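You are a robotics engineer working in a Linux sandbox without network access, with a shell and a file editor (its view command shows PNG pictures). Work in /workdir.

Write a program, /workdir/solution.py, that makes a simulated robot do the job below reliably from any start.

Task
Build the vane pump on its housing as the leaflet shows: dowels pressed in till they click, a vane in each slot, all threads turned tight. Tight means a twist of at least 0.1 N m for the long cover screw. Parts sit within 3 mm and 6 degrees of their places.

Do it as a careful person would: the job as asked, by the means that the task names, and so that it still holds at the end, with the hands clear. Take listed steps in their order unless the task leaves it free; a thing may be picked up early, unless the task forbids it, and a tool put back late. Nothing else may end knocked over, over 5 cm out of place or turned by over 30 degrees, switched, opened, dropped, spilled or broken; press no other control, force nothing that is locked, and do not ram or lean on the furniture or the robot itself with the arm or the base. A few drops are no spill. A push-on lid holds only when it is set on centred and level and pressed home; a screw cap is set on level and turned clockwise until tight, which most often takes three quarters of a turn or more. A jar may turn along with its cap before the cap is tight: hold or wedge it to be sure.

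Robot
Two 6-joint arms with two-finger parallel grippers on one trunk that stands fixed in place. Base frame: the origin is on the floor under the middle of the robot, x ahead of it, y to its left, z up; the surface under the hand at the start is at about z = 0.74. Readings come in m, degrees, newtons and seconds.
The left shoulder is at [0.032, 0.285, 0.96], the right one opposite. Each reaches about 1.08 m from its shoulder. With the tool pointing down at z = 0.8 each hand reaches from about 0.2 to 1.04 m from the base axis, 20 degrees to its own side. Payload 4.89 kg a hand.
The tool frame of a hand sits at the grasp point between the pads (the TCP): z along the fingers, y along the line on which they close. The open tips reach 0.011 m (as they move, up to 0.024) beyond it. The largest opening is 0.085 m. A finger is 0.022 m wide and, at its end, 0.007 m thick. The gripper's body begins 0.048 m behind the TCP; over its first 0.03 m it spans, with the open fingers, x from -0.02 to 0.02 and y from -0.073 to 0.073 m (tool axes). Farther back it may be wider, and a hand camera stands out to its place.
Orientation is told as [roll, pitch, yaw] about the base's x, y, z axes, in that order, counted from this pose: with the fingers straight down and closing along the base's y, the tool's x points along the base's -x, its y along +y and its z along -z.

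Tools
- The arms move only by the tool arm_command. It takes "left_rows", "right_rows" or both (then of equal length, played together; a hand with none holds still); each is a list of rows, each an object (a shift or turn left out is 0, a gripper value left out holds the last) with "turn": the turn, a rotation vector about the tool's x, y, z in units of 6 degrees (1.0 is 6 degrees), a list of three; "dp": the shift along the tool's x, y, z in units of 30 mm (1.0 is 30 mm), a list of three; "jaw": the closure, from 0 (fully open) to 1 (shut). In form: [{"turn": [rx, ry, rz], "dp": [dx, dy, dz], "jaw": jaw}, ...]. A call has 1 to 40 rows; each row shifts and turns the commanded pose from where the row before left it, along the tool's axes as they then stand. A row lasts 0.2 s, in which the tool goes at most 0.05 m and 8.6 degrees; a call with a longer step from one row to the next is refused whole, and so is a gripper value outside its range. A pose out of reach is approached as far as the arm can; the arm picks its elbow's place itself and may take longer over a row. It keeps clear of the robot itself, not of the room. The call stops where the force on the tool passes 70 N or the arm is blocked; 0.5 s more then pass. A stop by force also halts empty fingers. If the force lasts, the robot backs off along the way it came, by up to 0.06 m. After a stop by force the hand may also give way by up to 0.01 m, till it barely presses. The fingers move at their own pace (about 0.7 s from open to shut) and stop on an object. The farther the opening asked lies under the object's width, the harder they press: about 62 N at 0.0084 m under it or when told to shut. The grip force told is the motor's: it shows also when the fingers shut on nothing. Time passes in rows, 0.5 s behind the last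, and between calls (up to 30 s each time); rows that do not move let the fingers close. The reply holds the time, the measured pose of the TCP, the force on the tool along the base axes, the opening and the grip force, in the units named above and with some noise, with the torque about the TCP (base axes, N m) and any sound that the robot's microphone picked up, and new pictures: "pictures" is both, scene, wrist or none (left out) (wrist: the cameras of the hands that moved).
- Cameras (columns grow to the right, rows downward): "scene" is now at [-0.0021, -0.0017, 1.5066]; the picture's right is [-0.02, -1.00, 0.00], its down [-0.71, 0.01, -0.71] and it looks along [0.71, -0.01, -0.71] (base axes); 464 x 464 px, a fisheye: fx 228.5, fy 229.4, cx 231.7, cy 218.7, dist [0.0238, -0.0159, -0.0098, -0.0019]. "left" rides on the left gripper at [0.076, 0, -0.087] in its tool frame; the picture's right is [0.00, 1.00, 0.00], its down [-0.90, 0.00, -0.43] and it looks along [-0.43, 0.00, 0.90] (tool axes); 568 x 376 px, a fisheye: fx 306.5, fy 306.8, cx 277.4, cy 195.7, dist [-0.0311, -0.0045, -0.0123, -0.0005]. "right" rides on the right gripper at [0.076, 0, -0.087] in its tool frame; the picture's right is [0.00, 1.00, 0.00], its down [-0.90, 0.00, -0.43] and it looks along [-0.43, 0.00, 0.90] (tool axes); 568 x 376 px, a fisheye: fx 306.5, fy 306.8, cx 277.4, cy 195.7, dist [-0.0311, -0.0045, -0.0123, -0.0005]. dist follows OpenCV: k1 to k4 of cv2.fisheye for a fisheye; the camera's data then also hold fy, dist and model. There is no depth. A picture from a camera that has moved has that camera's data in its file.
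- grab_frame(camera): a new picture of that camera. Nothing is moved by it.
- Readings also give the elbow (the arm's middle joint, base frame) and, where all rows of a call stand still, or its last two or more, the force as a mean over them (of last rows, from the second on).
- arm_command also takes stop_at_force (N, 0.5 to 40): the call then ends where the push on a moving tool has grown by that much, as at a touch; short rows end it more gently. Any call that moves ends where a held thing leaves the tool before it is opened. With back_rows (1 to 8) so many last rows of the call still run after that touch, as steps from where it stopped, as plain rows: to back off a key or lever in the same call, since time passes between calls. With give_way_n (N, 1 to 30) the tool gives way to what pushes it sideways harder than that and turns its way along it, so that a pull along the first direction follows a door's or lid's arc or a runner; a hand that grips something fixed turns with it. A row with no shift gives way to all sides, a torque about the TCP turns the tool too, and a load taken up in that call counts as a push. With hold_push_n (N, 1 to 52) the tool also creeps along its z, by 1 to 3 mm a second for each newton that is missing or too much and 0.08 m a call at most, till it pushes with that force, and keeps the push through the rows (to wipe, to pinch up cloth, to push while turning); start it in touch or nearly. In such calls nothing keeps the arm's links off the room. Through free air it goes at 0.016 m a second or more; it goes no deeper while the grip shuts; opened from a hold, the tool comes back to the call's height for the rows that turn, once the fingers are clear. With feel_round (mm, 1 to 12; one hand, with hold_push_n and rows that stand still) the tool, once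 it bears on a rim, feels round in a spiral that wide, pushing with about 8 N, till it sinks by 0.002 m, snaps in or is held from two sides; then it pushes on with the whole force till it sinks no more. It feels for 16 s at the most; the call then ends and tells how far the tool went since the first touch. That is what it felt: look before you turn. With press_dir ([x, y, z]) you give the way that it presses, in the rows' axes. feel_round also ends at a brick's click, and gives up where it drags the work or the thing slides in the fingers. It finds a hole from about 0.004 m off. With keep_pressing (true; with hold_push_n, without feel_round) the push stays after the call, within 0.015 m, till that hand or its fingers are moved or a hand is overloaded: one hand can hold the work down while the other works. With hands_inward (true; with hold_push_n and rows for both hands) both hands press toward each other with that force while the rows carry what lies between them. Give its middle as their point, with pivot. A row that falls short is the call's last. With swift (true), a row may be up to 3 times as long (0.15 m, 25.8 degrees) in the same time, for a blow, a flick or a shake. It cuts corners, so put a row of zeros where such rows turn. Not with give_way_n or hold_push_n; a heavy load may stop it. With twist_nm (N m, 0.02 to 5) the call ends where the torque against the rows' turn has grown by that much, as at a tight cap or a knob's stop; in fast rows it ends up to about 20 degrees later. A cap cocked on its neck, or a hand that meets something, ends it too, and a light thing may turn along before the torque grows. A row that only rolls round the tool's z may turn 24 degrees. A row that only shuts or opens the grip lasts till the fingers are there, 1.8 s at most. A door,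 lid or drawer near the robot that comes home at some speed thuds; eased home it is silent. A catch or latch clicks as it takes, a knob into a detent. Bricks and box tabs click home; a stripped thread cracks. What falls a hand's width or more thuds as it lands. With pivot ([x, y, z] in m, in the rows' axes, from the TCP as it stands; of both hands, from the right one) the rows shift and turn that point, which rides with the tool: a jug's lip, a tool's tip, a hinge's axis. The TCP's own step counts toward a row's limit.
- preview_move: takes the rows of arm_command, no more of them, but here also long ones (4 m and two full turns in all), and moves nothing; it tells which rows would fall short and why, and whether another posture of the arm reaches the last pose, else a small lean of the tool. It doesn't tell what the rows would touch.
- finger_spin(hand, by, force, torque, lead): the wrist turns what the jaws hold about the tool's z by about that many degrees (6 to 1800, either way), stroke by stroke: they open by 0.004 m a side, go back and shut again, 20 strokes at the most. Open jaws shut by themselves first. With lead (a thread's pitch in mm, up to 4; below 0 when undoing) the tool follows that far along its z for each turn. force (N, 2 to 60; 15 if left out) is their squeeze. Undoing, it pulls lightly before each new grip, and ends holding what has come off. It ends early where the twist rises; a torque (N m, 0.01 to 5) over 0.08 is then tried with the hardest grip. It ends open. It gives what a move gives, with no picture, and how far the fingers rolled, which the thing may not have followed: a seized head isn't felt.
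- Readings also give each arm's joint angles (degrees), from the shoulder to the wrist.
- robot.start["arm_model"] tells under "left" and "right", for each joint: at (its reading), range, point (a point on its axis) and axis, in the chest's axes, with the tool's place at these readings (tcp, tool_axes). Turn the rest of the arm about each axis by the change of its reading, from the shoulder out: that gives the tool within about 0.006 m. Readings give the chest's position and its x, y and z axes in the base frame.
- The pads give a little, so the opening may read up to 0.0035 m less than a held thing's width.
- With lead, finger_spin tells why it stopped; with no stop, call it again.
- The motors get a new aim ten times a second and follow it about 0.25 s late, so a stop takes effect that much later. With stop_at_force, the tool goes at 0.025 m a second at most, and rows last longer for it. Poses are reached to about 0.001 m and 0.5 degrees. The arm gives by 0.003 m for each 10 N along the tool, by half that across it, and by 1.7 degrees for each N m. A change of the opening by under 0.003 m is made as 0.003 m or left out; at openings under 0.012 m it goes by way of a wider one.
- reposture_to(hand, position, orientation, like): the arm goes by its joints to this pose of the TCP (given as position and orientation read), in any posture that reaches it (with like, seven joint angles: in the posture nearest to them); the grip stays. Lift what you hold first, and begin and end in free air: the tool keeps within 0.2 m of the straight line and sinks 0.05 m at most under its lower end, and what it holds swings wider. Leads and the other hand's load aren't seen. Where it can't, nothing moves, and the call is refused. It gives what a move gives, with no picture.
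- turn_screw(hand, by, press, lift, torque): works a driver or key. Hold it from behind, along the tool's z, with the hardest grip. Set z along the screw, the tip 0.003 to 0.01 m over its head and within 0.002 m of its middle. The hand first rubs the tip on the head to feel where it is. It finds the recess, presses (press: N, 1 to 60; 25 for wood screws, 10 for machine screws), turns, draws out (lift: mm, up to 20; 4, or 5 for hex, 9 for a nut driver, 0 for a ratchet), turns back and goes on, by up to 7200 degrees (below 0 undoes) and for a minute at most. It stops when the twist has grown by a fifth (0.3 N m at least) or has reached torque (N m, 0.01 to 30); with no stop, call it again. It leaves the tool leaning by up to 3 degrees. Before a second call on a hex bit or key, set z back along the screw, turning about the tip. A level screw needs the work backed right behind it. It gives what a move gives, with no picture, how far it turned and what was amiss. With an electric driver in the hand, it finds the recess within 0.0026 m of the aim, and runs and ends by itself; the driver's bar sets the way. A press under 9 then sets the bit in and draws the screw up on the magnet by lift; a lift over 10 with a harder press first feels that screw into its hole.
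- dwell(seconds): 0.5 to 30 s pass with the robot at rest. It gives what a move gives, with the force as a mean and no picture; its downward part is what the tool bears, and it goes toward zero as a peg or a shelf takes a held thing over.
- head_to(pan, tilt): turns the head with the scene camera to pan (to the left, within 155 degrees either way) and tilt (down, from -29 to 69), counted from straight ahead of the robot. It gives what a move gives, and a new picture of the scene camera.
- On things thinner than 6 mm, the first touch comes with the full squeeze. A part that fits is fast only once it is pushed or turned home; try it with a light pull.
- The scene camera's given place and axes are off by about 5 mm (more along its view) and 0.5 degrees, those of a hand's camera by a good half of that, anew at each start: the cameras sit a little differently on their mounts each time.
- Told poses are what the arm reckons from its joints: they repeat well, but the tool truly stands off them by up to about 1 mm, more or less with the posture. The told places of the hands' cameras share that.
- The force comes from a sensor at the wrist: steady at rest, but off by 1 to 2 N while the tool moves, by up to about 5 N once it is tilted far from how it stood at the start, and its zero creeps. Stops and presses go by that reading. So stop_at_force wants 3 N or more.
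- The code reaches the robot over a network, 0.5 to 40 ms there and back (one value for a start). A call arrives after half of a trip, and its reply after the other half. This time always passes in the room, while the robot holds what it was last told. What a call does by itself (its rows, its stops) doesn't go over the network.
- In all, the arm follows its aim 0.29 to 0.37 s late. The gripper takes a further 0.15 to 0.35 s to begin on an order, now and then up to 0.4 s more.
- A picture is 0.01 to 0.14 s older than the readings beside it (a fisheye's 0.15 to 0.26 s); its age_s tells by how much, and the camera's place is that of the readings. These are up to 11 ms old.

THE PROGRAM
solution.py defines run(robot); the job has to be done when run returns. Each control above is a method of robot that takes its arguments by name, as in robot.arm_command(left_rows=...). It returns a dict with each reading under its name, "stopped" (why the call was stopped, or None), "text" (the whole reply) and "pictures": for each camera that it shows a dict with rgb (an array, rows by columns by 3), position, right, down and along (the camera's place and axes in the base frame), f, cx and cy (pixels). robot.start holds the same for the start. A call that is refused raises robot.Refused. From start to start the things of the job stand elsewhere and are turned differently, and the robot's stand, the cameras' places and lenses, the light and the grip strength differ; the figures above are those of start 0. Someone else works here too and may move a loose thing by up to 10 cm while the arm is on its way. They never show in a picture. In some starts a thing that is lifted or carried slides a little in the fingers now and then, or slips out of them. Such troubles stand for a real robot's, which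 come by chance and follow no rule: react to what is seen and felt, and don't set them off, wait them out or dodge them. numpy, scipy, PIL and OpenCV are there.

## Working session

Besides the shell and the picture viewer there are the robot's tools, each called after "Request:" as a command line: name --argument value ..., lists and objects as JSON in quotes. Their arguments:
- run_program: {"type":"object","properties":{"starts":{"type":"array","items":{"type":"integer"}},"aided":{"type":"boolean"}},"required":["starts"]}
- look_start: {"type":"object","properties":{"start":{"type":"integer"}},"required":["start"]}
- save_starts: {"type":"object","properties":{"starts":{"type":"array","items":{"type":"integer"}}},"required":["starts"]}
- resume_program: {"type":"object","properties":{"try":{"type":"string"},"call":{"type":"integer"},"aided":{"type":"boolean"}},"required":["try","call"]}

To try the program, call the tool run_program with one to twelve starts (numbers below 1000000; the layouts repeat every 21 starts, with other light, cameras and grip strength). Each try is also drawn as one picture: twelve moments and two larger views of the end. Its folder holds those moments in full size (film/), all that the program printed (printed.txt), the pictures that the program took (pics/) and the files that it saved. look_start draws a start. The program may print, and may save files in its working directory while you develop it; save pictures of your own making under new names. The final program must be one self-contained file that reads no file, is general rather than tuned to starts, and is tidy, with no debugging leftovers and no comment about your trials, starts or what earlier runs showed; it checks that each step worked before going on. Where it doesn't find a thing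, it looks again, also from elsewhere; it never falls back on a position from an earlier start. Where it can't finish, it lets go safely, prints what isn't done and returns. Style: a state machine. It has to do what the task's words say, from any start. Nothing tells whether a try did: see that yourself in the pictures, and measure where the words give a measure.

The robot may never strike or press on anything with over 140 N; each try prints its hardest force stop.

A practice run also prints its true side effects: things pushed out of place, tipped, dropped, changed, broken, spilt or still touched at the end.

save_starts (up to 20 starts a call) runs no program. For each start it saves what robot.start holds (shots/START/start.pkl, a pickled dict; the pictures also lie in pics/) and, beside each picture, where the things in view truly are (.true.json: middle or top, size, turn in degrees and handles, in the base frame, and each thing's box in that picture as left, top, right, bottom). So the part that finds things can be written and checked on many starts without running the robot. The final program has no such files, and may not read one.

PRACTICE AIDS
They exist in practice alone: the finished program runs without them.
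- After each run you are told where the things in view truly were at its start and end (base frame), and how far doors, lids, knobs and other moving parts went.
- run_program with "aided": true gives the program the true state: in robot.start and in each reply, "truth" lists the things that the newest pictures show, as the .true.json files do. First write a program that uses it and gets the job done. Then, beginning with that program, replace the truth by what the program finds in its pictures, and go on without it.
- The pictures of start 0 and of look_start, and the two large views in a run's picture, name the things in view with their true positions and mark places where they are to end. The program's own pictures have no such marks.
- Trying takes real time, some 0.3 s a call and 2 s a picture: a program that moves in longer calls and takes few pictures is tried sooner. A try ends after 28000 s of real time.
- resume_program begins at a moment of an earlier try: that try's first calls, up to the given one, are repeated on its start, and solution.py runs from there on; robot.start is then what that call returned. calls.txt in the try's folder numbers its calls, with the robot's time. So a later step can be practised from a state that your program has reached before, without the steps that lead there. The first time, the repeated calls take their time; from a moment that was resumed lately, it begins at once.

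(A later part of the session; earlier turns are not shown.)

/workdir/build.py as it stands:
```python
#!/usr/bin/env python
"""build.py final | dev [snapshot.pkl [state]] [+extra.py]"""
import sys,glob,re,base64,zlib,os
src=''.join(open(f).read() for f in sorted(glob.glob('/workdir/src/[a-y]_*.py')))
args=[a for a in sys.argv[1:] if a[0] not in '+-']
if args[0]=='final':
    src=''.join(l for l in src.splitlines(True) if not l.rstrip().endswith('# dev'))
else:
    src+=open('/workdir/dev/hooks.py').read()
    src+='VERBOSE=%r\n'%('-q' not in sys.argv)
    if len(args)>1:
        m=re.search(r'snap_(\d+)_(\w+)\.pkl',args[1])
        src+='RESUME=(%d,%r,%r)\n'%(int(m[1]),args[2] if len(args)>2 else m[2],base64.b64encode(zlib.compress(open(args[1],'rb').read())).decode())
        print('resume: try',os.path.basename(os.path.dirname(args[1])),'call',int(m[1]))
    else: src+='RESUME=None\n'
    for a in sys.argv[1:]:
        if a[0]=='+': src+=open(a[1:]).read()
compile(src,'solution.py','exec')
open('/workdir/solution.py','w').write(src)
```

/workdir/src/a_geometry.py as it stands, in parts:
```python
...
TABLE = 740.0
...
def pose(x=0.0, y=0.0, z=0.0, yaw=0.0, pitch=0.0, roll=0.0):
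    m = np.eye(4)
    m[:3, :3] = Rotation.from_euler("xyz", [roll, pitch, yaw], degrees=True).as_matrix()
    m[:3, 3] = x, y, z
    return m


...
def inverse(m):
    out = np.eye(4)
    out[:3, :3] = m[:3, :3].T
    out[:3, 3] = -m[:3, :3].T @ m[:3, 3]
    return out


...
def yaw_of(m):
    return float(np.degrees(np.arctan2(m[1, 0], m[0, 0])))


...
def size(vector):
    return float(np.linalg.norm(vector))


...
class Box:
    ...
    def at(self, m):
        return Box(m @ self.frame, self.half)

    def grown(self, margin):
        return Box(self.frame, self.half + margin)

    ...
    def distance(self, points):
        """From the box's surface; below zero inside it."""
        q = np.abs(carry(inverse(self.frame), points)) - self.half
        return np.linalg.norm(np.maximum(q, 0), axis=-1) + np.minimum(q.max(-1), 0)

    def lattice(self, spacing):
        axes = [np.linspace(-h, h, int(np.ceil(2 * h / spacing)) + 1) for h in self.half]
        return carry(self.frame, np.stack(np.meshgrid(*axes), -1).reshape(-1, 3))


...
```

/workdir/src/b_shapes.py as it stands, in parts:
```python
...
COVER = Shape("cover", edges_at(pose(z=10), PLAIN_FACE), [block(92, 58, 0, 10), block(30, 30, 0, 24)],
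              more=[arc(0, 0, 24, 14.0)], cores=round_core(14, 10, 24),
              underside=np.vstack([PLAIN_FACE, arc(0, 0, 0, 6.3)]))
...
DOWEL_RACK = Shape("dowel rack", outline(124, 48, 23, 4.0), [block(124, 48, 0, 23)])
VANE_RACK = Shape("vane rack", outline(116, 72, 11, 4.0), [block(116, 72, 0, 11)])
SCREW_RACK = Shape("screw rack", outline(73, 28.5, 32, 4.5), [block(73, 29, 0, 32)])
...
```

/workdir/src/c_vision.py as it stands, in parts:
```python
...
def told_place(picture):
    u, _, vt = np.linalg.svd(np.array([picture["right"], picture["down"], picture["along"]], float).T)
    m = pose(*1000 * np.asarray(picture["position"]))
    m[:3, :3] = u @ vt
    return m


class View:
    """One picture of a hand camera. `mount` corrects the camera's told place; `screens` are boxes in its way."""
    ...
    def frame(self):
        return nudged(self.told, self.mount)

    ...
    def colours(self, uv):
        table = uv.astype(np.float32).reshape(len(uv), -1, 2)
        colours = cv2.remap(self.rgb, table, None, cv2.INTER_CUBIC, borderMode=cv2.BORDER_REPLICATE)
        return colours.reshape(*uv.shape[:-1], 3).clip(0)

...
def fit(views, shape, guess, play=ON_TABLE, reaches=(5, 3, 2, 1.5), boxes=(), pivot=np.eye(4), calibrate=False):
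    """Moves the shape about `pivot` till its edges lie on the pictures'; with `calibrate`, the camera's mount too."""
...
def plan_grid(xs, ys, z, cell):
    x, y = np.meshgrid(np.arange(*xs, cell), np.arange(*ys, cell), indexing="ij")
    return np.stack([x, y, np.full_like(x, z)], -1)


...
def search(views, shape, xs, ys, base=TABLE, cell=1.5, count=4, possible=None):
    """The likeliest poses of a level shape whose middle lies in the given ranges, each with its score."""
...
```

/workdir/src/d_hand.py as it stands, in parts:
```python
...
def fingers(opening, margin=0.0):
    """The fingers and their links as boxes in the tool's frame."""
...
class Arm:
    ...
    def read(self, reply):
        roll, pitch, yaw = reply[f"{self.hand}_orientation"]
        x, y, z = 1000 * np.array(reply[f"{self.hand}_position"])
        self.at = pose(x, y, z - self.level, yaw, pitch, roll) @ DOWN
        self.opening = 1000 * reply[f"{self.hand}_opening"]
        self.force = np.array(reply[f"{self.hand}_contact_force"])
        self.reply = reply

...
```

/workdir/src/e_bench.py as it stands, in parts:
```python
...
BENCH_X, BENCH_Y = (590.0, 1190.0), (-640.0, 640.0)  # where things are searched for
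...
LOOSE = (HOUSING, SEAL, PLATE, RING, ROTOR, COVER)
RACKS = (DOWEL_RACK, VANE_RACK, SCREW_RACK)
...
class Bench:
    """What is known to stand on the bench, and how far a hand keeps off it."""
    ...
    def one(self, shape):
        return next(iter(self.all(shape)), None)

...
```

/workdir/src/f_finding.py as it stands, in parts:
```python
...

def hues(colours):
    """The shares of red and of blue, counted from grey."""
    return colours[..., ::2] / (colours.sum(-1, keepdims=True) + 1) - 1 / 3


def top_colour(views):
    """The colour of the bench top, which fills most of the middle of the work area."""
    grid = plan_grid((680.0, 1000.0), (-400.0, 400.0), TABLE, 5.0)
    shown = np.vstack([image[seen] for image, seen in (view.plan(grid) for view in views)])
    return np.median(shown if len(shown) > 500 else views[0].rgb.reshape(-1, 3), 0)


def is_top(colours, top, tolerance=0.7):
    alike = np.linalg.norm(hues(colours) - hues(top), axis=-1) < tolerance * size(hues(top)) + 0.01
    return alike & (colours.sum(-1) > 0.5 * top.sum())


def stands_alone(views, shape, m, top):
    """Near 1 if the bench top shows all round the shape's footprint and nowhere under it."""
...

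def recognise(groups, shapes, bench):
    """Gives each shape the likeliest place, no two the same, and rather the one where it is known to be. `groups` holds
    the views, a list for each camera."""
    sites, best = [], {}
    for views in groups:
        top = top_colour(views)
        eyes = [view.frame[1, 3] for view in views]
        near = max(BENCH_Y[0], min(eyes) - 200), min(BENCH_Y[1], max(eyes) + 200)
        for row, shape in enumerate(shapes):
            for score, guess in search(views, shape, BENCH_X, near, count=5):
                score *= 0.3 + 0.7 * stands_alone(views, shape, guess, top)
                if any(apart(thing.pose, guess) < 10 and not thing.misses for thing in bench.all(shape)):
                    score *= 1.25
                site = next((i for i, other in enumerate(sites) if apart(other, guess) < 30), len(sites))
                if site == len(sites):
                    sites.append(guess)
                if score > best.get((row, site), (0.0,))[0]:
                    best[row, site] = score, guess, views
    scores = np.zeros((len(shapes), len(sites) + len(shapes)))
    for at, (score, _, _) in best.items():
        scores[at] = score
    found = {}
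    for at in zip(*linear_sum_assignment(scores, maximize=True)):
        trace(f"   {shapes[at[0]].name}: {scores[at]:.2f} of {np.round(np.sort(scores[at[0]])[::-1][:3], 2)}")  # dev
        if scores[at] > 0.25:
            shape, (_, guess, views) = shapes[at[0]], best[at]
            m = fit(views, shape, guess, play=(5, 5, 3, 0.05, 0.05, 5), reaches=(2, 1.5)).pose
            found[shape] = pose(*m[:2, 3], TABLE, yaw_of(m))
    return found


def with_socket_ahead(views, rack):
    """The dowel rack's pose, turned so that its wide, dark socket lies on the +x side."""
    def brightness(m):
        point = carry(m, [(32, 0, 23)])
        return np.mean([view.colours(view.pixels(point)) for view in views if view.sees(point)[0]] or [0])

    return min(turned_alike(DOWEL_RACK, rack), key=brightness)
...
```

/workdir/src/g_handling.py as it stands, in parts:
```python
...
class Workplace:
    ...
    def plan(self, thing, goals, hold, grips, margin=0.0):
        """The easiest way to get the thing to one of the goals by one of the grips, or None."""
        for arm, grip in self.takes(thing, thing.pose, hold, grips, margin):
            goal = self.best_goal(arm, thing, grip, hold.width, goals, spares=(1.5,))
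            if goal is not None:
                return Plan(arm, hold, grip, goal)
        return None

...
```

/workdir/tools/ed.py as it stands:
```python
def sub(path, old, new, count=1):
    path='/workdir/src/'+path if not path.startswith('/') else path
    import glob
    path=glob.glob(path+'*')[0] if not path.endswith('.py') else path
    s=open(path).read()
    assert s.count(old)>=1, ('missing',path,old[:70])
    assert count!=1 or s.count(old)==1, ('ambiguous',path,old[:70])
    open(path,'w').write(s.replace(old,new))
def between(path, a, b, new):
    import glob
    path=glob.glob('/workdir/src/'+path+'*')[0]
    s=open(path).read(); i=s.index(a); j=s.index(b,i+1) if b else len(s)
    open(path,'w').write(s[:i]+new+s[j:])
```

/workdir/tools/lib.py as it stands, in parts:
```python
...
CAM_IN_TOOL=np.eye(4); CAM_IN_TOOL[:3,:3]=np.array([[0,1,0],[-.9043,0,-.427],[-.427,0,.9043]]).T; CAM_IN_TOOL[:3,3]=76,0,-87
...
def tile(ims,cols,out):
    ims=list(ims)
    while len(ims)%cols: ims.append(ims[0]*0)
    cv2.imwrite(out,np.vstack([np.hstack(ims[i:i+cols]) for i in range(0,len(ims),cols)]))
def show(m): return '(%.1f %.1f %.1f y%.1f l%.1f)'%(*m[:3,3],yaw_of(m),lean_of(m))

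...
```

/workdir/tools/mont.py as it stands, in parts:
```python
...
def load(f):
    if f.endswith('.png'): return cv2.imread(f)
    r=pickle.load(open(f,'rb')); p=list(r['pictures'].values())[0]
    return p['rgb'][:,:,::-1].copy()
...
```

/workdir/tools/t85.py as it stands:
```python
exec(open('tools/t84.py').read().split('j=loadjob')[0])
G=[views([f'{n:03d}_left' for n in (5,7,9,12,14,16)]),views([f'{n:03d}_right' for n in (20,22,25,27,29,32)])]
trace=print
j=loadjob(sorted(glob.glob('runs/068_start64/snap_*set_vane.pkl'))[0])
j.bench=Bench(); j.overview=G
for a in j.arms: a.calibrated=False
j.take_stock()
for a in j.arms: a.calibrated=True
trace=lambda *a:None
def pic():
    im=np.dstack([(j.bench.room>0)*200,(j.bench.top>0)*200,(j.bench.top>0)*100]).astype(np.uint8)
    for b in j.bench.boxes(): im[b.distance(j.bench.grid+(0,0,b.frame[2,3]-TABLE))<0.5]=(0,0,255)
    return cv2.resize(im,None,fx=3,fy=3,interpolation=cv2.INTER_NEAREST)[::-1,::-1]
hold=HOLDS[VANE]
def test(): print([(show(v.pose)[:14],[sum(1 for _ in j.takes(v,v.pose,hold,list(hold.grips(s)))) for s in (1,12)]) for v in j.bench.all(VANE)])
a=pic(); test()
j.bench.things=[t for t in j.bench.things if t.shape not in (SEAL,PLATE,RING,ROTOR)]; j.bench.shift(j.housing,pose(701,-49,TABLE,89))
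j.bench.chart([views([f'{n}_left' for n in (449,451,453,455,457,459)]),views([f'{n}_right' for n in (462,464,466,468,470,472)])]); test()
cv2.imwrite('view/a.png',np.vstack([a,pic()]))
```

```bash
cd /workdir; cat > tools/t86.py <<'E'
exec(open('tools/lib.py').read())
import json,os
def views(d,ids):
    out=[]
    for n in ids:
        p=json.load(open(f'{d}/pics/{n}.json')); p['rgb']=cv2.imread(f'{d}/pics/{n}.png')[:,:,::-1].copy()
        told=told_place(p); tool=told@inverse(CAM_IN_TOOL)
        out.append(View(p,told,np.zeros(6),[b.at(tool) for b in fingers(85.2,1.5)]))
    return out
def first(d):
    names=sorted((os.path.basename(f)[:-4] for f in glob.glob(d+'/pics/*.png')),key=lambda n:int(n.split('_')[0]))
    return [views(d,[n for n in names if n.endswith(s) and int(n.split('_')[0])>0][:6]) for s in ('left','right')]
E
cat > /tmp/a.py <<'E'
exec(open('tools/t86.py').read())
G=first('runs/078_start106')
tile([cv2.resize(v.rgb.clip(0,255).astype(np.uint8)[::-1,::-1,::-1],(568,376)) for v in G[1]],3,'view/a.png')
t=time.time()
for views_ in G[1:]:
    top=top_colour(views_); print(top,hues(top))
    eyes=[view.frame[1,3] for view in views_]
    near = max(BENCH_Y[0], min(eyes) - 200), min(BENCH_Y[1], max(eyes) + 200)
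    for shape in (SCREW_RACK,VANE_RACK,DOWEL_RACK,COVER):
        print(shape.name,[(round(s,2),round(stands_alone(views_,shape,g,top),2),show(g)) for s,g in search(views_,shape,BENCH_X,near,count=12)])
print(time.time()-t)
E
python /tmp/a.py 2>&1 | tail | cut -c1-900; ls runs/078_start106; ls shots | head -30 | tr '\n' ' '; sed -n 60,237p src/c_vision.py
```

```text
[219.85138 252.36746 254.27176] [-0.03112823  0.01618561]
screw rack [(0.49, np.float64(0.32), '(868.0 -303.4 740.0 y87.7 l0.0)'), (0.49, np.float64(0.52), '(1051.0 7.1 740.0 y83.1 l0.0)'), (0.41, np.float64(0.45), '(619.0 -595.9 740.0 y87.7 l0.0)'), (0.36, np.float64(0.58), '(1027.0 2.6 740.0 y101.5 l0.0)'), (0.35, np.float64(0.56), '(1054.0 31.1 740.0 y83.1 l0.0)'), (0.34, np.float64(0.7), '(1060.0 -132.4 740.0 y101.5 l0.0)'), (0.34, np.float64(0.75), '(1066.0 -159.4 740.0 y106.2 l0.0)'), (0.32, np.float64(0.57), '(590.5 -516.4 740.0 y87.7 l0.0)'), (0.32, np.float64(0.7), '(590.5 -333.4 740.0 y87.7 l0.0)'), (0.32, np.float64(0.7), '(910.0 31.1 740.0 y96.9 l0.0)'), (0.32, np.float64(0.53), '(590.5 -363.4 740.0 y87.7 l0.0)'), (0.32, np.float64(0.89), '(590.5 -297.4 740.0 y87.7 l0.0)')]
vane rack [(0.48, np.float64(1.0), '(857.3 -173.1 740.0 y88.7 l0.0)'), (0.42, np.float64(0.36), '(636.8 -587.1 740.0 y91.3 l0.0)'), (0.34, np.float64(0.92), '(708.8 44.4 740.0 y23.5 l0.0)'), (0.34, np.float64(0.3), '(851.3 -422.1 740.0 y0.0 l0.0)'), (0.29, np.float64(0.63), '(1059.8 33.9 740.0 y104.3 l0.0)'), (0.29, np.float64(0.81), '(756.8 -278.1 740.0 y146.1 l0.0)'), (0.29, np.float64(0.91), '(929.3 59.4 740.0 y96.5 l0.0)'), (0.28, np.float64(0.49), '(1109.3 -165.6 740.0 y104.3 l0.0)'), (0.27, np.float64(0.4), '(635.3 114.9 740.0 y88.7 l0.0)'), (0.27, np.float64(0.34), '(636.8 -359.1 740.0 y88.7 l0.0)'), (0.27, np.float64(0.39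), '(636.8 -257.1 740.0 y91.3 l0.0)'), (0.27, np.float64(0.53), '(636.8 -507.6 740.0 y88.7 l0.0)')]
dowel rack [(0.44, np.float64(0.35), '(626.2 -576.7 740.0 y90.0 l0.0)'), (0.4, np.float64(0.92), '(842.2 -173.2 740.0 y90.0 l0.0)'), (0.38, np.float64(0.3), '(626.2 -24.7 740.0 y90.0 l0.0)'), (0.36, np.float64(0.34), '(626.2 15.8 740.0 y90.0 l0.0)'), (0.36, np.float64(0.33), '(626.2 56.3 740.0 y90.0 l0.0)'), (0.34, np.float64(0.35), '(626.2 -65.2 740.0 y90.0 l0.0)'), (0.34, np.float64(0.37), '(626.2 119.3 740.0 y90.0 l0.0)'), (0.34, np.float64(0.34), '(626.2 -107.2 740.0 y90.0 l0.0)'), (0.33, np.float64(0.34), '(626.2 -149.2 740.0 y90.0 l0.0)'), (0.33, np.float64(0.38), '(626.2 -206.2 740.0 y90.0 l0.0)'), (0.33, np.float64(0.38), '(626.2 -255.7 740.0 y90.0 l0.0)'), (0.33, np.float64(0.79), '(921.7 62.3 740.0 y95.3 l0.0)')]
cover [(0.5, np.float64(0.89), '(744.8 -276.6 740.0 y148.2 l0.0)'), (0.29, np.float64(0.99), '(924.8 44.4 740.0 y95.3 l0.0)'), (0.23, np.float64(0.68), '(713.3 56.4 740.0 y17.6 l0.0)'), (0.2, np.float64(0.28), '(629.3 -600.6 740.0 y91.8 l0.0)'), (0.19, np.float64(0.72), '(696.8 30.9 740.0 y28.2 l0.0)'), (0.18, np.float64(0.02), '(1188.8 -437.1 740.0 y95.3 l0.0)'), (0.17, np.float64(0.15), '(821.3 -431.1 740.0 y91.8 l0.0)'), (0.17, np.float64(0.81), '(842.3 -188.1 740.0 y88.2 l0.0)'), (0.16, np.float64(0.6), '(870.8 -302.1 740.0 y88.2 l0.0)'), (0.16, np.float64(0.35), '(1112.3 -132.6 740.0 y109.4 l0.0)'), (0.15, np.float64(0.62), '(1058.3 12.9 740.0 y102.4 l0.0)'), (0.15, np.float64(0.85), '(866.3 -206.1 740.0 y0.0 l0.0)')]
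4.50834584236145
calls.txt
film
film.png
pics
printed.txt
solution.py
0 1 10 11 12 13 14 15 16 17 18 19 2 3 4 5 6 7 8 9             seen &= ~box.hides(eye, points)
        return seen

    def colours(self, uv):
        table = uv.astype(np.float32).reshape(len(uv), -1, 2)
        colours = cv2.remap(self.rgb, table, None, cv2.INTER_CUBIC, borderMode=cv2.BORDER_REPLICATE)
        return colours.reshape(*uv.shape[:-1], 3).clip(0)

    def plan(self, grid):
        """The picture laid onto a grid of points, and which of them it shows."""
        coarse = self.sees(grid[::3, ::3]).astype(np.uint8)
        seen = cv2.resize(cv2.erode(coarse, np.ones((3, 3))), grid.shape[1::-1], interpolation=cv2.INTER_NEAREST)
        return self.colours(self.pixels(grid)), seen > 0

    def trace(self, edges, reach):
        """Looks across each edge point for the strongest step of colour: its pixel, the normal, found or not."""
        uv = self.pixels(edges[:, :3])
        along = self.pixels(edges[:, :3] + 0.1 * edges[:, 3:]) - uv
        along /= np.linalg.norm(along, axis=1, keepdims=True) + 1e-9
        normal = np.stack([-along[:, 1], along[:, 0]], 1)
        offsets = np.arange(-reach - 1, reach + 1.01, 0.25)
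        across = uv[:, None] + offsets[:, None] * normal[:, None]
        profile = sum(self.colours(across + side * along[:, None]) for side in (-0.7, 0.0, 0.7)) / 3
        step = np.linalg.norm(profile[:, 6:] - profile[:, :-6], axis=2)
        offsets = offsets[3:-3]
        best = np.argmax(step[:, 1:-1] * (1 - 0.3 * (offsets[1:-1] / reach) ** 2), 1) + 1
        before, peak, after = (step[np.arange(len(best)), best + i] for i in (-1, 0, 1))
        found = (peak >= 0.98 * np.maximum(before, after)) & (peak > 18) & (best > 1) & (best < len(offsets) - 2)
        fine = np.clip(0.5 * (before - after) / np.minimum(before - 2 * peak + after, -1e-6), -1, 1)
        return uv + (offsets[best] + 0.25 * fine)[:, None] * normal, normal, found


@dataclass
class Match:
    pose: np.ndarray
    support: float  # the share of the edge points in view that the pictures confirm
    seen: float  # the share of the edge points that the best picture has in view


ON_TABLE = (30.0, 30.0, 0.3, 0.05, 0.05, 30.0)  # how far a fit may move a thing along and about its axes
MOUNT_PLAY = np.array([3.0, 3.0, 4.0, 0.4, 0.4, 0.4])


def fit(views, shape, guess, play=ON_TABLE, reaches=(5, 3, 2, 1.5), boxes=(), pivot=np.eye(4), calibrate=False):
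    """Moves the shape about `pivot` till its edges lie on the pictures'; with `calibrate`, the camera's mount too."""
    mount = views[0].mount
    spread = np.concatenate([play, MOUNT_PLAY] if calibrate else [play])
    unknown = np.concatenate([np.zeros(6), mount])[:len(spread)]
    start, back = guess @ pivot, inverse(pivot)

    def misses(x, traces):
        m = nudged(start, x[:6]) @ back
        return np.concatenate([
            ((view.pixels(carry(m, points), nudged(view.told, x[6:]) if calibrate else None) - uv) * normal).sum(1)
            for view, points, uv, normal in traces])

    def traced(reach):
        m = nudged(start, unknown[:6]) @ back
        cores = [core.at(m) for core in shape.cores] + list(boxes)
        traces, counts, shares = [], [], [0.0]
        for view in views:
            own = shape.seen_from(carry(inverse(m), view.frame[:3, 3]))
            edges = edges_at(m, own)
            seen = view.sees(edges[:, :3], cores)
            if seen.sum() >= 6:
                uv, normal, found = view.trace(edges[seen], reach)
                traces.append((view, own[seen][found, :3], uv[found], normal[found]))
                counts.append(seen.sum())
                shares.append(seen.mean())
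        return traces if sum(len(uv) for _, _, uv, _ in traces) >= 6 else None, sum(counts), max(shares)

    for reach in reaches:
        traces, _, seen = traced(reach)
        if not traces:
            return Match(guess, 0.0, seen)
        miss = misses(unknown, traces)
        slopes = np.stack([(misses(unknown + 0.01 * e, traces) - miss) / 0.01 for e in np.eye(len(spread))], 1)
        change = np.zeros(len(spread))
        for _ in range(6):
            weight = 1 / (1 + ((miss + slopes @ change) / (0.3 * reach)) ** 2) ** 2
            normal_matrix = slopes.T @ (slopes * weight[:, None]) + np.diag(spread ** -2.0)
            change = -np.linalg.solve(normal_matrix, slopes.T @ (weight * miss) + unknown / spread ** 2)
        unknown = unknown + change
        if calibrate:
            mount[:] = unknown[6:]
    traces, count, seen = traced(2.5)
    m = nudged(start, unknown[:6]) @ back
    if not shape.period:
        m = m @ pose(yaw=-step_between(guess, m)[5])
    return Match(m, (np.abs(misses(unknown, traces)) < 1.6).sum() / count if traces else 0.0, seen)


def plan_grid(xs, ys, z, cell):
    x, y = np.meshgrid(np.arange(*xs, cell), np.arange(*ys, cell), indexing="ij")
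    return np.stack([x, y, np.full_like(x, z)], -1)


def edge_field(views, grid):
    """Per grid point, the direction of the edge that the views agree on, as a complex number of twice its angle."""
    total, weights = 0.0, 1e-9
    for view in views:
        image, seen = view.plan(grid)
        gx, gy = (cv2.Scharr(image, cv2.CV_32F, *order) / 32 for order in ((0, 1), (1, 0)))
        doubled = (gx * gx - gy * gy).sum(-1) + 2j * (gx * gy).sum(-1)
        offset = view.frame[:3, 3] - grid
        weight = seen * (100 * offset[..., 2] / (offset ** 2).sum(-1)) ** 2
        total = total + weight * doubled / (np.abs(doubled) + 200)
        weights = weights + weight
    return (total / weights).astype(np.complex64)


def search(views, shape, xs, ys, base=TABLE, cell=1.5, count=4, possible=None):
    """The likeliest poses of a level shape whose middle lies in the given ranges, each with its score."""
    pad = shape.radius + 5
    level, planes = shape.edges[shape.edges[:, 5] == 0], []
    for z in np.unique(level[:, 2]):
        grid = plan_grid((xs[0] - pad, xs[1] + pad), (ys[0] - pad, ys[1] + pad), base + z, cell)
        padded = [fft.next_fast_len(n) for n in grid.shape[:2]]
        blur = np.exp(-2 * (0.6 * np.pi) ** 2 * np.add.outer(*(fft.fftfreq(n) ** 2 for n in padded)), dtype=np.float32)
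        planes.append((level[level[:, 2] == z], blur * fft.fft2(edge_field(views, grid), padded)))
    turns = max(int(np.radians(shape.period) * shape.radius / (2 * cell)), 1)
    best, best_yaw = np.full(padded, -1.0), np.zeros(padded)
    for yaw in np.arange(turns) * shape.period / turns:
        product = 0
        for edges, spectrum in planes:
            edges = edges_at(pose(yaw=yaw), edges)
            stencil = np.zeros(padded, np.complex64)
            np.add.at(stencil, tuple(np.round(edges[:, :2].T / cell).astype(int)), -(edges[:, 3] + 1j * edges[:, 4]) ** 2)
            product = product + spectrum * fft.fft2(stencil).conj()
        score = fft.ifft2(product).real / len(level)
        best_yaw[score > best] = yaw
        best = np.maximum(best, score)
    best = best[:grid.shape[0], :grid.shape[1]]
    best[(np.abs(grid[..., :2] - [np.mean(xs), np.mean(ys)]) > [np.ptp(xs) / 2, np.ptp(ys) / 2]).any(-1)] = -1
    if possible:
        best[~possible(grid * (1, 1, 0) + (0, 0, base))] = -1
    guesses = []
    while len(guesses) < count and best.max() > 0.1:
        at = np.unravel_index(best.argmax(), best.shape)
        guesses.append((float(best[at]), pose(*grid[at][:2], base, best_yaw[at])))
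        best[np.linalg.norm(grid - grid[at], axis=-1) < 0.6 * shape.radius] = -1
    return guesses


def around(m, within):
    return [m[i, 3] + np.array([-within, within]) for i in (0, 1)]


def search_near(views, shape, guess, within):
    """The likeliest pose that close to the guess, turned as little as its symmetry allows."""
    cell = max(min(size(view.frame[:3, 3] - guess[:3, 3]) for view in views) / 300, shape.radius / 50)
    found = search(views, shape, *around(guess, within), guess[2, 3], cell, 1)
    m = found[0][1] if found else guess
    period = 90.0 if shape is DRIVER else shape.period  # the driver is searched for by the cross on its top
    return pose(*m[:3, 3], yaw_of(guess) + (wrapped(yaw_of(m) - yaw_of(guess), period) if period else 0))


def find_mount(views, shape, guess, boxes):
    """Sets the camera's mount so that all views agree on where the standing shape is, and tells where that is."""
    mount, sights = views[0].mount, []
    for view in views:
        match = fit([view], shape, search_near([view], shape, guess, 14.0), play=(5, 5, 6, 1, 1, 3), boxes=boxes)
        points = shape.edges[::6, :3]
        points = points[view.sees(carry(match.pose, points), boxes)]
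        if match.support > 0.6:
            sights.append((view, points, view.pixels(carry(match.pose, points))))
    if len(sights) < 4:
        return Match(guess, 0.0, 0.0)

    def misses(x):
        m = nudged(guess, x[:6])
        return np.concatenate([x / np.concatenate([ON_TABLE, MOUNT_PLAY])] + [
            (view.pixels(carry(m, points), nudged(view.told, x[6:])) - uv).ravel() for view, points, uv in sights])

    x = least_squares(misses, np.concatenate([np.zeros(6), mount]), loss="soft_l1").x
    mount[:] = x[6:]
    return fit(views, shape, pose(*nudged(guess, x[:6])[:2, 3], guess[2, 3], yaw_of(guess) + x[5]),
               play=(5, 5, 0.1, 0.2, 0.2, 5), reaches=(3, 2, 1.5), boxes=boxes, calibrate=True)
```

View /workdir/view/a.png

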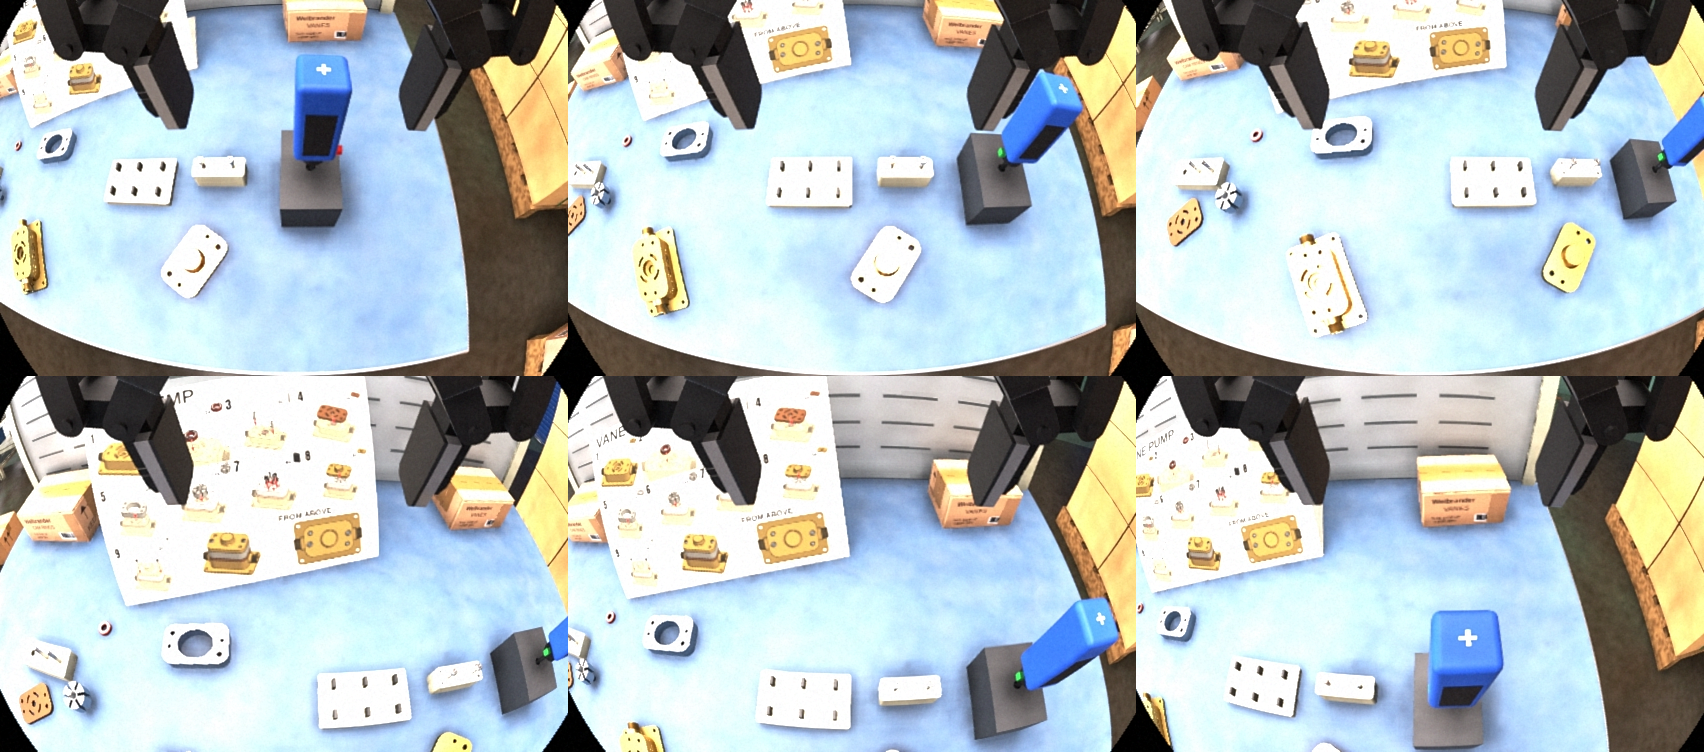

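```bash
cd /workdir; cat > /tmp/a.py <<'E'
exec(open('tools/t86.py').read())
np.set_printoptions(precision=3,suppress=True)
for d in sorted(glob.glob('runs/07[68]_*')+glob.glob('runs/071_*')+glob.glob('runs/068_*')):
    try: G=first(d)
    except Exception as e: print(d,e); continue
    for vs in G:
        if len(vs)<6: continue
        grid = plan_grid((680.0, 1000.0), (-400.0, 400.0), TABLE, 5.0)
        shown = np.vstack([image[seen] for image, seen in (view.plan(grid) for view in vs)])
        top=np.median(shown,0)
        un=shown[(shown.max(1)<248)&(shown.sum(1)>0.5*top.sum())]
        s=np.median(un,0)
        print(d[5:],top.round(),hues(top),'clipped %.2f'%(shown.max(1)>=248).mean(),s.round(),hues(s), 'n %.2f'%(len(un)/len(shown)), 'istop %.2f'%is_top(shown,top).mean())
E
python /tmp/a.py 2>&1 | cut -c1-200 | sort -t' ' -k2.2n | awk 'NR%6==0 || NR>60'; grep -n "is_top\|top_colour" src/*.py | cut -c1-170
```

```text
076_start96 [119. 150. 179.] [-0.067  0.065] clipped 0.02 [120. 150. 179.] [-0.067  0.065] n 0.93 istop 0.78
076_start90 [130. 154. 176.] [-0.051  0.048] clipped 0.02 [131. 155. 177.] [-0.051  0.048] n 0.93 istop 0.74
078_start104 [141. 171. 197.] [-0.057  0.053] clipped 0.06 [141. 171. 197.] [-0.057  0.053] n 0.91 istop 0.78
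076_start91 [144. 174. 205.] [-0.059  0.058] clipped 0.08 [143. 174. 204.] [-0.06   0.058] n 0.88 istop 0.77
076_start100 [148. 163. 180.] [-0.032  0.033] clipped 0.05 [148. 162. 180.] [-0.032  0.034] n 0.92 istop 0.79
076_start93 [155. 181. 200.] [-0.044  0.039] clipped 0.04 [155. 180. 199.] [-0.044  0.039] n 0.93 istop 0.82
076_start97 [163. 179. 197.] [-0.031  0.031] clipped 0.10 [162. 177. 196.] [-0.031  0.032] n 0.86 istop 0.78
078_start106 [220. 252. 254.] [-0.031  0.016] clipped 0.85 [161. 180. 211.] [-0.043  0.048] n 0.12 istop 0.70
src/e_bench.py:107:            colour = top_colour(views)
src/e_bench.py:111:                bare |= seen & ~behind & is_top(image, colour)
src/e_bench.py:112:                other |= seen & ~behind & ~is_top(image, colour)
src/f_finding.py:10:def top_colour(views):
src/f_finding.py:17:def is_top(colours, top, tolerance=0.7):
src/f_finding.py:32:        bare = np.array([is_top(view.colours(view.pixels(points)), top) for view in views]) & seen
src/f_finding.py:39:    blue = max(2 * hues(top_colour(views))[1], 0.11)
src/f_finding.py:57:        top = top_colour(views)
src/f_finding.py:109:        votes += seen * np.where(is_top(image, top_colour([view]), 0.35), -1.0, 1.0)
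src/f_finding.py:123:    bare = np.array([is_top(view.colours(view.pixels(points)), top_colour([view])) for view in views]) & seen
```

```bash
cd /workdir; python /tmp/a.py 2>&1 > /tmp/a.txt; wc -l /tmp/a.txt; grep clipped /tmp/a.txt | awk -F'clipped ' '{print $2" | "$1}' | sort -n | tail -9 | cut -c1-170; ls -d runs/*/pics | wc -l
cat > /tmp/b.py <<'E'
exec(open('tools/lib.py').read())
import json
for n in range(20):
    seen={}
    for f in glob.glob(f'shots/{n}/**/*.true.json',recursive=True):
        t=json.load(open(f)); t=t if isinstance(t,list) else t.get('things',t)
        for e in (t if isinstance(t,list) else [dict(name=k,**v) for k,v in t.items()]):
            nm=e.get('name','')
            if any(k in nm for k in ('rack','stand','block','tray','holder')): seen[nm]=(np.round(np.array(e.get('middle',e.get('top')))*1000).tolist()[:2],e.get('turn'))
    print(n,seen)
E
python /tmp/b.py 2>&1 | tail -21 | cut -c1-260
```

```text
48 /tmp/a.txt
0.11 [149. 183. 219.] [-0.063  0.064] n 0.86 istop 0.80 | 078_start106 [150. 184. 220.] [-0.063  0.063] 
0.11 [150. 176. 203.] [-0.05  0.05] n 0.85 istop 0.75 | 076_start90 [151. 177. 203.] [-0.049  0.048] 
0.12 [140. 167. 186.] [-0.049  0.043] n 0.85 istop 0.76 | 076_start94 [143. 169. 187.] [-0.047  0.041] 
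0.13 [134. 162. 189.] [-0.058  0.056] n 0.79 istop 0.69 | 078_start105 [135. 163. 189.] [-0.057  0.054] 
0.14 [169. 184. 205.] [-0.03   0.033] n 0.82 istop 0.74 | 078_start111 [172. 187. 205.] [-0.029  0.03 ] 
0.16 [166. 188. 213.] [-0.041  0.041] n 0.82 istop 0.79 | 076_start99 [170. 193. 217.] [-0.04  0.04] 
0.25 [152. 193. 227.] [-0.067  0.062] n 0.72 istop 0.80 | 078_start110 [158. 200. 232.] [-0.066  0.059] 
0.29 [166. 198. 228.] [-0.053  0.051] n 0.68 istop 0.78 | 076_start99 [175. 206. 234.] [-0.05   0.047] 
0.85 [161. 180. 211.] [-0.043  0.048] n 0.12 istop 0.70 | 078_start106 [220. 252. 254.] [-0.031  0.016] 
30
0 {}
1 {}
2 {}
3 {}
4 {}
5 {}
6 {}
7 {}
8 {}
9 {}
10 {}
11 {}
12 {}
13 {}
14 {}
15 {}
16 {}
17 {}
18 {}
19 {}
```

```bash
cd /workdir; rm -rf src_old12; cp -r src src_old12; cat > /tmp/e.py <<'E'
exec(open('tools/ed.py').read())
sub('f','''def is_top(colours, top, tolerance=0.7):
    alike = np.linalg.norm(hues(colours) - hues(top), axis=-1) < tolerance * size(hues(top)) + 0.01
    return alike & (colours.sum(-1) > 0.5 * top.sum())
''','''def is_top(colours, top, tolerance=0.7):
    tints = [hues(top)] + [TOP_TINT] * int(top.max() > 242)  # a washed-out top shows its own tint only in the shade
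    alike = [np.linalg.norm(hues(colours) - tint, axis=-1) < tolerance * size(tint) + 0.01 for tint in tints]
    return np.any(alike, 0) & (colours.sum(-1) > 0.5 * top.sum())
''')
sub('f','''def hues(colours):''','''TOP_TINT = np.array([-0.06, 0.06])


def hues(colours):''')
sub('f','''def recognise(groups, shapes, bench):
    """Gives each shape the likeliest place, no two the same, and rather the one where it is known to be. `groups` holds
    the views, a list for each camera."""
''','''def overlap(shape, m, other, n):
    """Whether two shapes with these poses reach well into each other."""
    a, b = shape.solids[0].at(m), other.solids[0].at(n)
    return min(one.grown(np.array([0.0, 0.0, 50.0])).distance(two.lattice(6.0)).min() for one, two in ((a, b), (b, a))) < -8


def recognise(groups, shapes, bench):
    """Gives each shape the likeliest place, no two in each other, and rather the one where it is known to be. `groups`
    holds the views, a list for each camera."""
''')
sub('f','''    scores = np.zeros((len(shapes), len(sites) + len(shapes)))
    for at, (score, _, _) in best.items():
        scores[at] = score
    found = {}
    for at in zip(*linear_sum_assignment(scores, maximize=True)):
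        trace(f"   {shapes[at[0]].name}: {scores[at]:.2f} of {np.round(np.sort(scores[at[0]])[::-1][:3], 2)}")  # dev
        if scores[at] > 0.25:
            shape, (_, guess, views) = shapes[at[0]], best[at]
            m = fit(views, shape, guess, play=(5, 5, 3, 0.05, 0.05, 5), reaches=(2, 1.5)).pose
            found[shape] = pose(*m[:2, 3], TABLE, yaw_of(m))
    return found
''','''    scores = np.zeros((len(shapes), len(sites) + len(shapes)))
    for at, (score, _, _) in best.items():
        scores[at] = score
    while True:
        chosen = [at for at in zip(*linear_sum_assignment(scores, maximize=True)) if scores[at] > 0.25]
        clashes = [min(a, b, key=scores.__getitem__) for a, b in itertools.combinations(chosen, 2)
                   if overlap(shapes[a[0]], best[a][1], shapes[b[0]], best[b][1])]
        if not clashes:
            break
        trace(f"   clash {shapes[clashes[0][0]].name} {show(best[clashes[0]][1])}")  # dev
        scores[clashes[0]] = 0.0
    found = {}
    for at in chosen:
        trace(f"   {shapes[at[0]].name}: {scores[at]:.2f} of {np.round(np.sort(scores[at[0]])[::-1][:3], 2)}")  # dev
        shape, (_, guess, views) = shapes[at[0]], best[at]
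        m = fit(views, shape, guess, play=(5, 5, 3, 0.05, 0.05, 5), reaches=(2, 1.5)).pose
        found[shape] = pose(*m[:2, 3], TABLE, yaw_of(m))
    return found
''')
E
python /tmp/e.py; grep -n "class Box" -A45 src/a_geometry.py | grep -n "def distance" -A6; grep -n "^SEAL\b\|^ROTOR\b\|^HOUSING\b\|^PLATE\b\|^RING\b\|^COVER\b" -A3 src/b_shapes.py | cut -c1-190
cat > /tmp/a.py <<'E'
exec(open('tools/t86.py').read())
for d in sys.argv[1:]:
    G=first(d); out=[]
    trace=lambda s: out.append(s.strip())
    f=recognise(G,[*LOOSE,*RACKS],Bench())
    print(d[5:],' | '.join(o for o in out if 'clash' in o or '106' in d or float(o.split(': ')[1][:4])<0.45), show(f[SCREW_RACK]), len(f),flush=True)
E
time python /tmp/a.py runs/078_start106 2>&1 | tail | cut -c1-900
```

```text
27:120-    def distance(self, points):
28-121-        """From the box's surface; below zero inside it."""
29-122-        q = np.abs(carry(inverse(self.frame), points)) - self.half
30-123-        return np.linalg.norm(np.maximum(q, 0), axis=-1) + np.minimum(q.max(-1), 0)
31-124-
32-125-    def lattice(self, spacing):
33-126-        axes = [np.linspace(-h, h, int(np.ceil(2 * h / spacing)) + 1) for h in self.half]
153:HOUSING = Shape("housing", np.vstack([face(34, 3.15, 2.95, 92, 58), ports(34), arc(0, 0, 34, 12.25)]),
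154-                [block(124, 80, 0, 7), block(92, 58, 0, 34), block(131, 26, 7, 33)], more=FLANGE,
155-                cores=rounded_core(7, 34) + [block(131, 24, 8, 31)])
156-PLAIN_FACE = face(0, 4.3, 3.4)
--
159:PLATE = Shape("port plate", edges_at(pose(z=8), PLATE_FACE), [block(92, 58, 0, 8)], underside=PLATE_FACE)
160:RING = Shape("cam ring", edges_at(pose(z=20), RING_FACE), [block(92, 58, 0, 20)], underside=RING_FACE)
161:COVER = Shape("cover", edges_at(pose(z=10), PLAIN_FACE), [block(92, 58, 0, 10), block(30, 30, 0, 24)],
162-              more=[arc(0, 0, 24, 14.0)], cores=round_core(14, 10, 24),
163-              underside=np.vstack([PLAIN_FACE, arc(0, 0, 0, 6.3)]))
164-LAYERS = (PLATE, RING, COVER)
--
166:ROTOR = Shape("rotor", rotor_face(38.7), [block(42, 42, 19, 38.7)] + round_solid(6, 0, 51), period=60.0,
167-              more=[arc(0, 0, 51, 4.83)], cores=round_core(6, 38.7, 50))
168:SEAL = Shape("lip seal", np.vstack([arc(0, 0, 8, r, spacing=2.0) for r in (7.0, 10.3)]), [block(24, 24, 0, 8)], period=0.0)
169-DOWEL = Shape("dowel", arc(0, 0, 46, 2.7, spacing=1.0), round_solid(4, 0, 46), period=0.0,
170-              rods=[Rod(4.0, 10.0, 44.7, foot=True), Rod(3.0, 0.5, 5.0, foot=True)])
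171-VANE = Shape("vane", outline(12, 5, 20, 0.3, 1.0), [block(12, 5, 0, 20)], more=[cuboid(12, 5, 20, 0)],
078_start106 housing: 0.54 of [0.54 0.2  0.16] | lip seal: 0.85 of [0.85 0.27 0.25] | port plate: 0.82 of [0.82 0.37 0.35] | cam ring: 0.75 of [0.75 0.4  0.38] | rotor: 0.67 of [0.67 0.14 0.09] | cover: 0.50 of [0.65 0.5  0.37] | dowel rack: 0.82 of [0.82 0.38 0.3 ] | vane rack: 0.48 of [0.48 0.33 0.32] | screw rack: 0.49 of [0.49 0.39 0.33] (867.2 -303.7 740.0 y89.8 l0.0) 9
real	0m19.540s
user	0m18.487s
sys	0m1.192s
```

```bash
cd /workdir; python - <<'E'
exec(open('tools/ed.py').read())
sub('f','''    a, b = shape.solids[0].at(m), other.solids[0].at(n)
    return min(one.grown(np.array([0.0, 0.0, 50.0])).distance(two.lattice(6.0)).min() for one, two in ((a, b), (b, a))) < -8
''','''    feet, tall = (shape.solids[0].at(m), other.solids[0].at(n)), np.array([0.0, 0.0, 50.0])
    return any(a.grown(tall).distance(b.lattice(6.0)).min() < -12 for a, b in itertools.permutations(feet))
''')
E
export OMP_NUM_THREADS=1 OPENBLAS_NUM_THREADS=1
(python /tmp/a.py runs/078_start10[1-5] runs/078_start107 2>&1 | tail | cut -c1-300) > /tmp/o1 &
(python tools/t85.py 2>&1 | tail -22 | cut -c1-330;  python /tmp/a.py runs/078_start11[0-2] 2>&1 | tail | cut -c1-300) > /tmp/o2; wait; cat /tmp/o1 /tmp/o2
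```

```text
078_start101  (868.6 -249.3 740.0 y89.8 l0.0) 9
078_start102 rotor: 0.40 of [0.4  0.14 0.12] (867.2 -252.5 740.0 y90.3 l0.0) 9
078_start103  (869.1 -404.2 740.0 y89.9 l0.0) 9
078_start104  (871.9 -398.8 740.0 y90.0 l0.0) 8
078_start105  (870.1 -254.1 740.0 y89.8 l0.0) 9
078_start107  (866.8 -204.5 740.0 y91.5 l0.0) 9
   housing: 0.54 of [0.54 0.2  0.16]
   lip seal: 0.85 of [0.85 0.27 0.25]
   port plate: 0.82 of [0.82 0.37 0.35]
   cam ring: 0.75 of [0.75 0.4  0.38]
   rotor: 0.67 of [0.67 0.14 0.09]
   cover: 0.50 of [0.65 0.5  0.37]
   dowel rack: 0.82 of [0.82 0.38 0.3 ]
   vane rack: 0.48 of [0.48 0.33 0.32]
   screw rack: 0.49 of [0.49 0.39 0.33]
   driver votes 9.2 at 854 -428 [0.36]
   housing (714.5 50.3 740.0 y23.0 l0.0)
   lip seal (948.0 209.8 740.0 y-0.0 l0.0)
   port plate (783.4 334.5 740.0 y126.4 l0.0)
   cam ring (930.8 46.0 740.0 y94.8 l0.0)
   rotor (821.8 214.1 740.0 y50.2 l0.0)
   cover (743.8 -276.0 740.0 y147.0 l0.0)
   dowel rack (870.4 316.5 740.0 y89.9 l0.0)
   vane rack (855.9 -174.4 740.0 y89.6 l0.0)
   screw rack (867.2 -303.7 740.0 y89.8 l0.0)
   driver's stand (848.8 -424.2 740.0 y0.0 l0.0)
[('(836.2 -134.3 ', [1, 5]), ('(835.9 -174.3 ', [1, 5]), ('(835.6 -214.3 ', [1, 5]), ('(876.2 -134.6 ', [1, 4]), ('(875.9 -174.6 ', [1, 4]), ('(875.6 -214.6 ', [1, 5])]
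[('(836.2 -134.3 ', [1, 5]), ('(835.9 -174.3 ', [1, 5]), ('(835.6 -214.3 ', [1, 5]), ('(876.2 -134.6 ', [1, 4]), ('(875.9 -174.6 ', [1, 4]), ('(875.6 -214.6 ', [1, 5])]
078_start110  (922.1 -353.1 740.0 y89.5 l0.0) 9
078_start111  (914.9 -299.6 740.0 y90.3 l0.0) 9
078_start112 rotor: 0.42 of [0.42 0.14 0.13] (918.9 -344.7 740.0 y89.9 l0.0) 9
```

View /workdir/view/a.png

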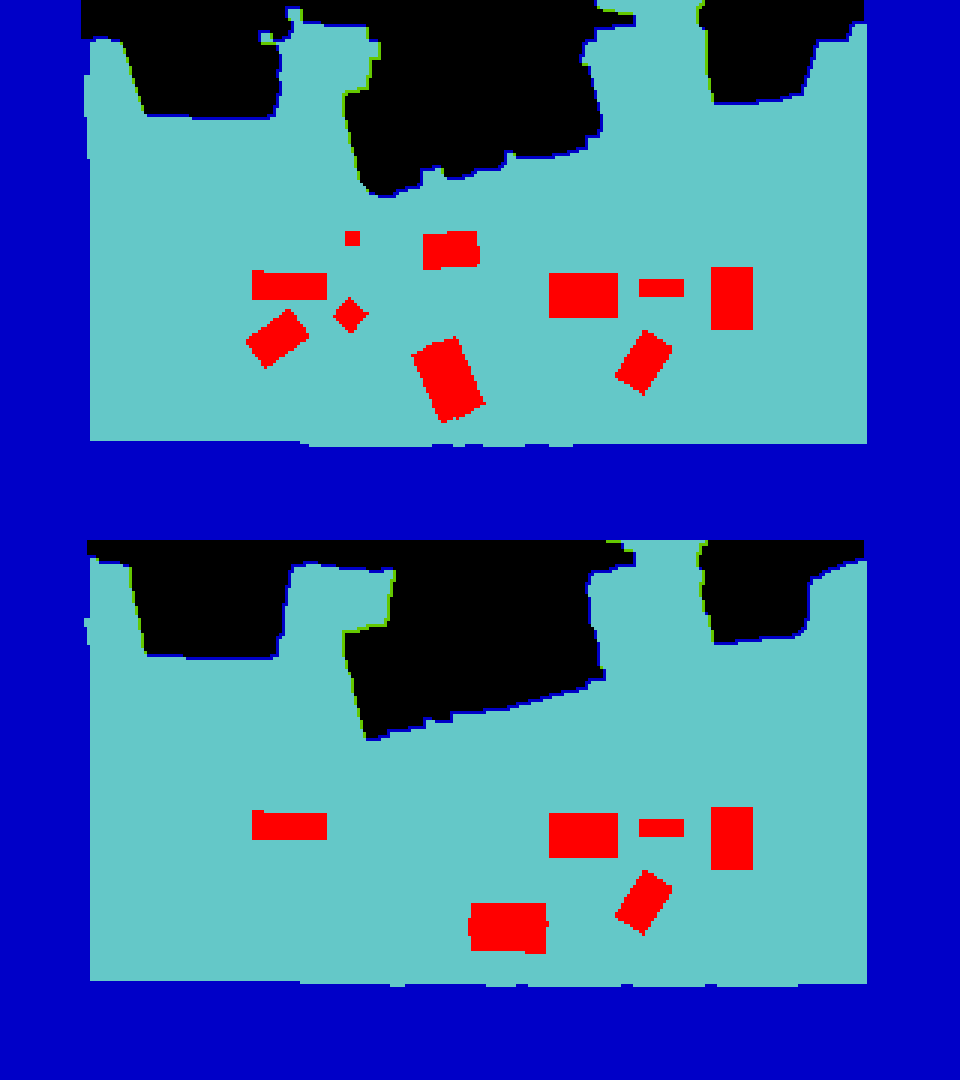

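```bash
cd /workdir; cat runs/078_start104/printed.txt | head -5; ./build.py final; cp solution.py final_082.py; awk 'length>124{print FILENAME": "FNR" "length}' solution.py; python -m pyflakes solution.py 2>&1 | head; grep -n "trace(\|snapshot\|# dev\|open(" solution.py | head; diff final_078.py solution.py
```

```text
The pump is built.
python3.13: No module named pyflakes
420:    def trace(self, edges, reach):
471:                uv, normal, found = view.trace(edges[seen], reach)
1012a1013,1015
> TOP_TINT = np.array([-0.06, 0.06])
> 
> 
1026,1027c1029,1031
<     alike = np.linalg.norm(hues(colours) - hues(top), axis=-1) < tolerance * size(hues(top)) + 0.01
<     return alike & (colours.sum(-1) > 0.5 * top.sum())
---
>     tints = [hues(top)] + [TOP_TINT] * int(top.max() > 242)  # a washed-out top shows its own tint only in the shade
>     alike = [np.linalg.norm(hues(colours) - tint, axis=-1) < tolerance * size(tint) + 0.01 for tint in tints]
>     return np.any(alike, 0) & (colours.sum(-1) > 0.5 * top.sum())
1058a1063,1068
> def overlap(shape, m, other, n):
>     """Whether two shapes with these poses reach well into each other."""
>     feet, tall = (shape.solids[0].at(m), other.solids[0].at(n)), np.array([0.0, 0.0, 50.0])
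>     return any(a.grown(tall).distance(b.lattice(6.0)).min() < -12 for a, b in itertools.permutations(feet))
> 
> 
1060,1061c1070,1071
<     """Gives each shape the likeliest place, no two the same, and rather the one where it is known to be. `groups` holds
<     the views, a list for each camera."""
---
>     """Gives each shape the likeliest place, no two in each other, and rather the one where it is known to be. `groups`
>     holds the views, a list for each camera."""
1079a1090,1096
>     while True:
>         chosen = [at for at in zip(*linear_sum_assignment(scores, maximize=True)) if scores[at] > 0.25]
>         clashes = [min(a, b, key=scores.__getitem__) for a, b in itertools.combinations(chosen, 2)
>                    if overlap(shapes[a[0]], best[a][1], shapes[b[0]], best[b][1])]
>         if not clashes:
>             break
>         scores[clashes[0]] = 0.0
1081,1085c1098,1101
<     for at in zip(*linear_sum_assignment(scores, maximize=True)):
<         if scores[at] > 0.25:
<             shape, (_, guess, views) = shapes[at[0]], best[at]
<             m = fit(views, shape, guess, play=(5, 5, 3, 0.05, 0.05, 5), reaches=(2, 1.5)).pose
<             found[shape] = pose(*m[:2, 3], TABLE, yaw_of(m))
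---
>     for at in chosen:
>         shape, (_, guess, views) = shapes[at[0]], best[at]
>         m = fit(views, shape, guess, play=(5, 5, 3, 0.05, 0.05, 5), reaches=(2, 1.5)).pose
>         found[shape] = pose(*m[:2, 3], TABLE, yaw_of(m))
```

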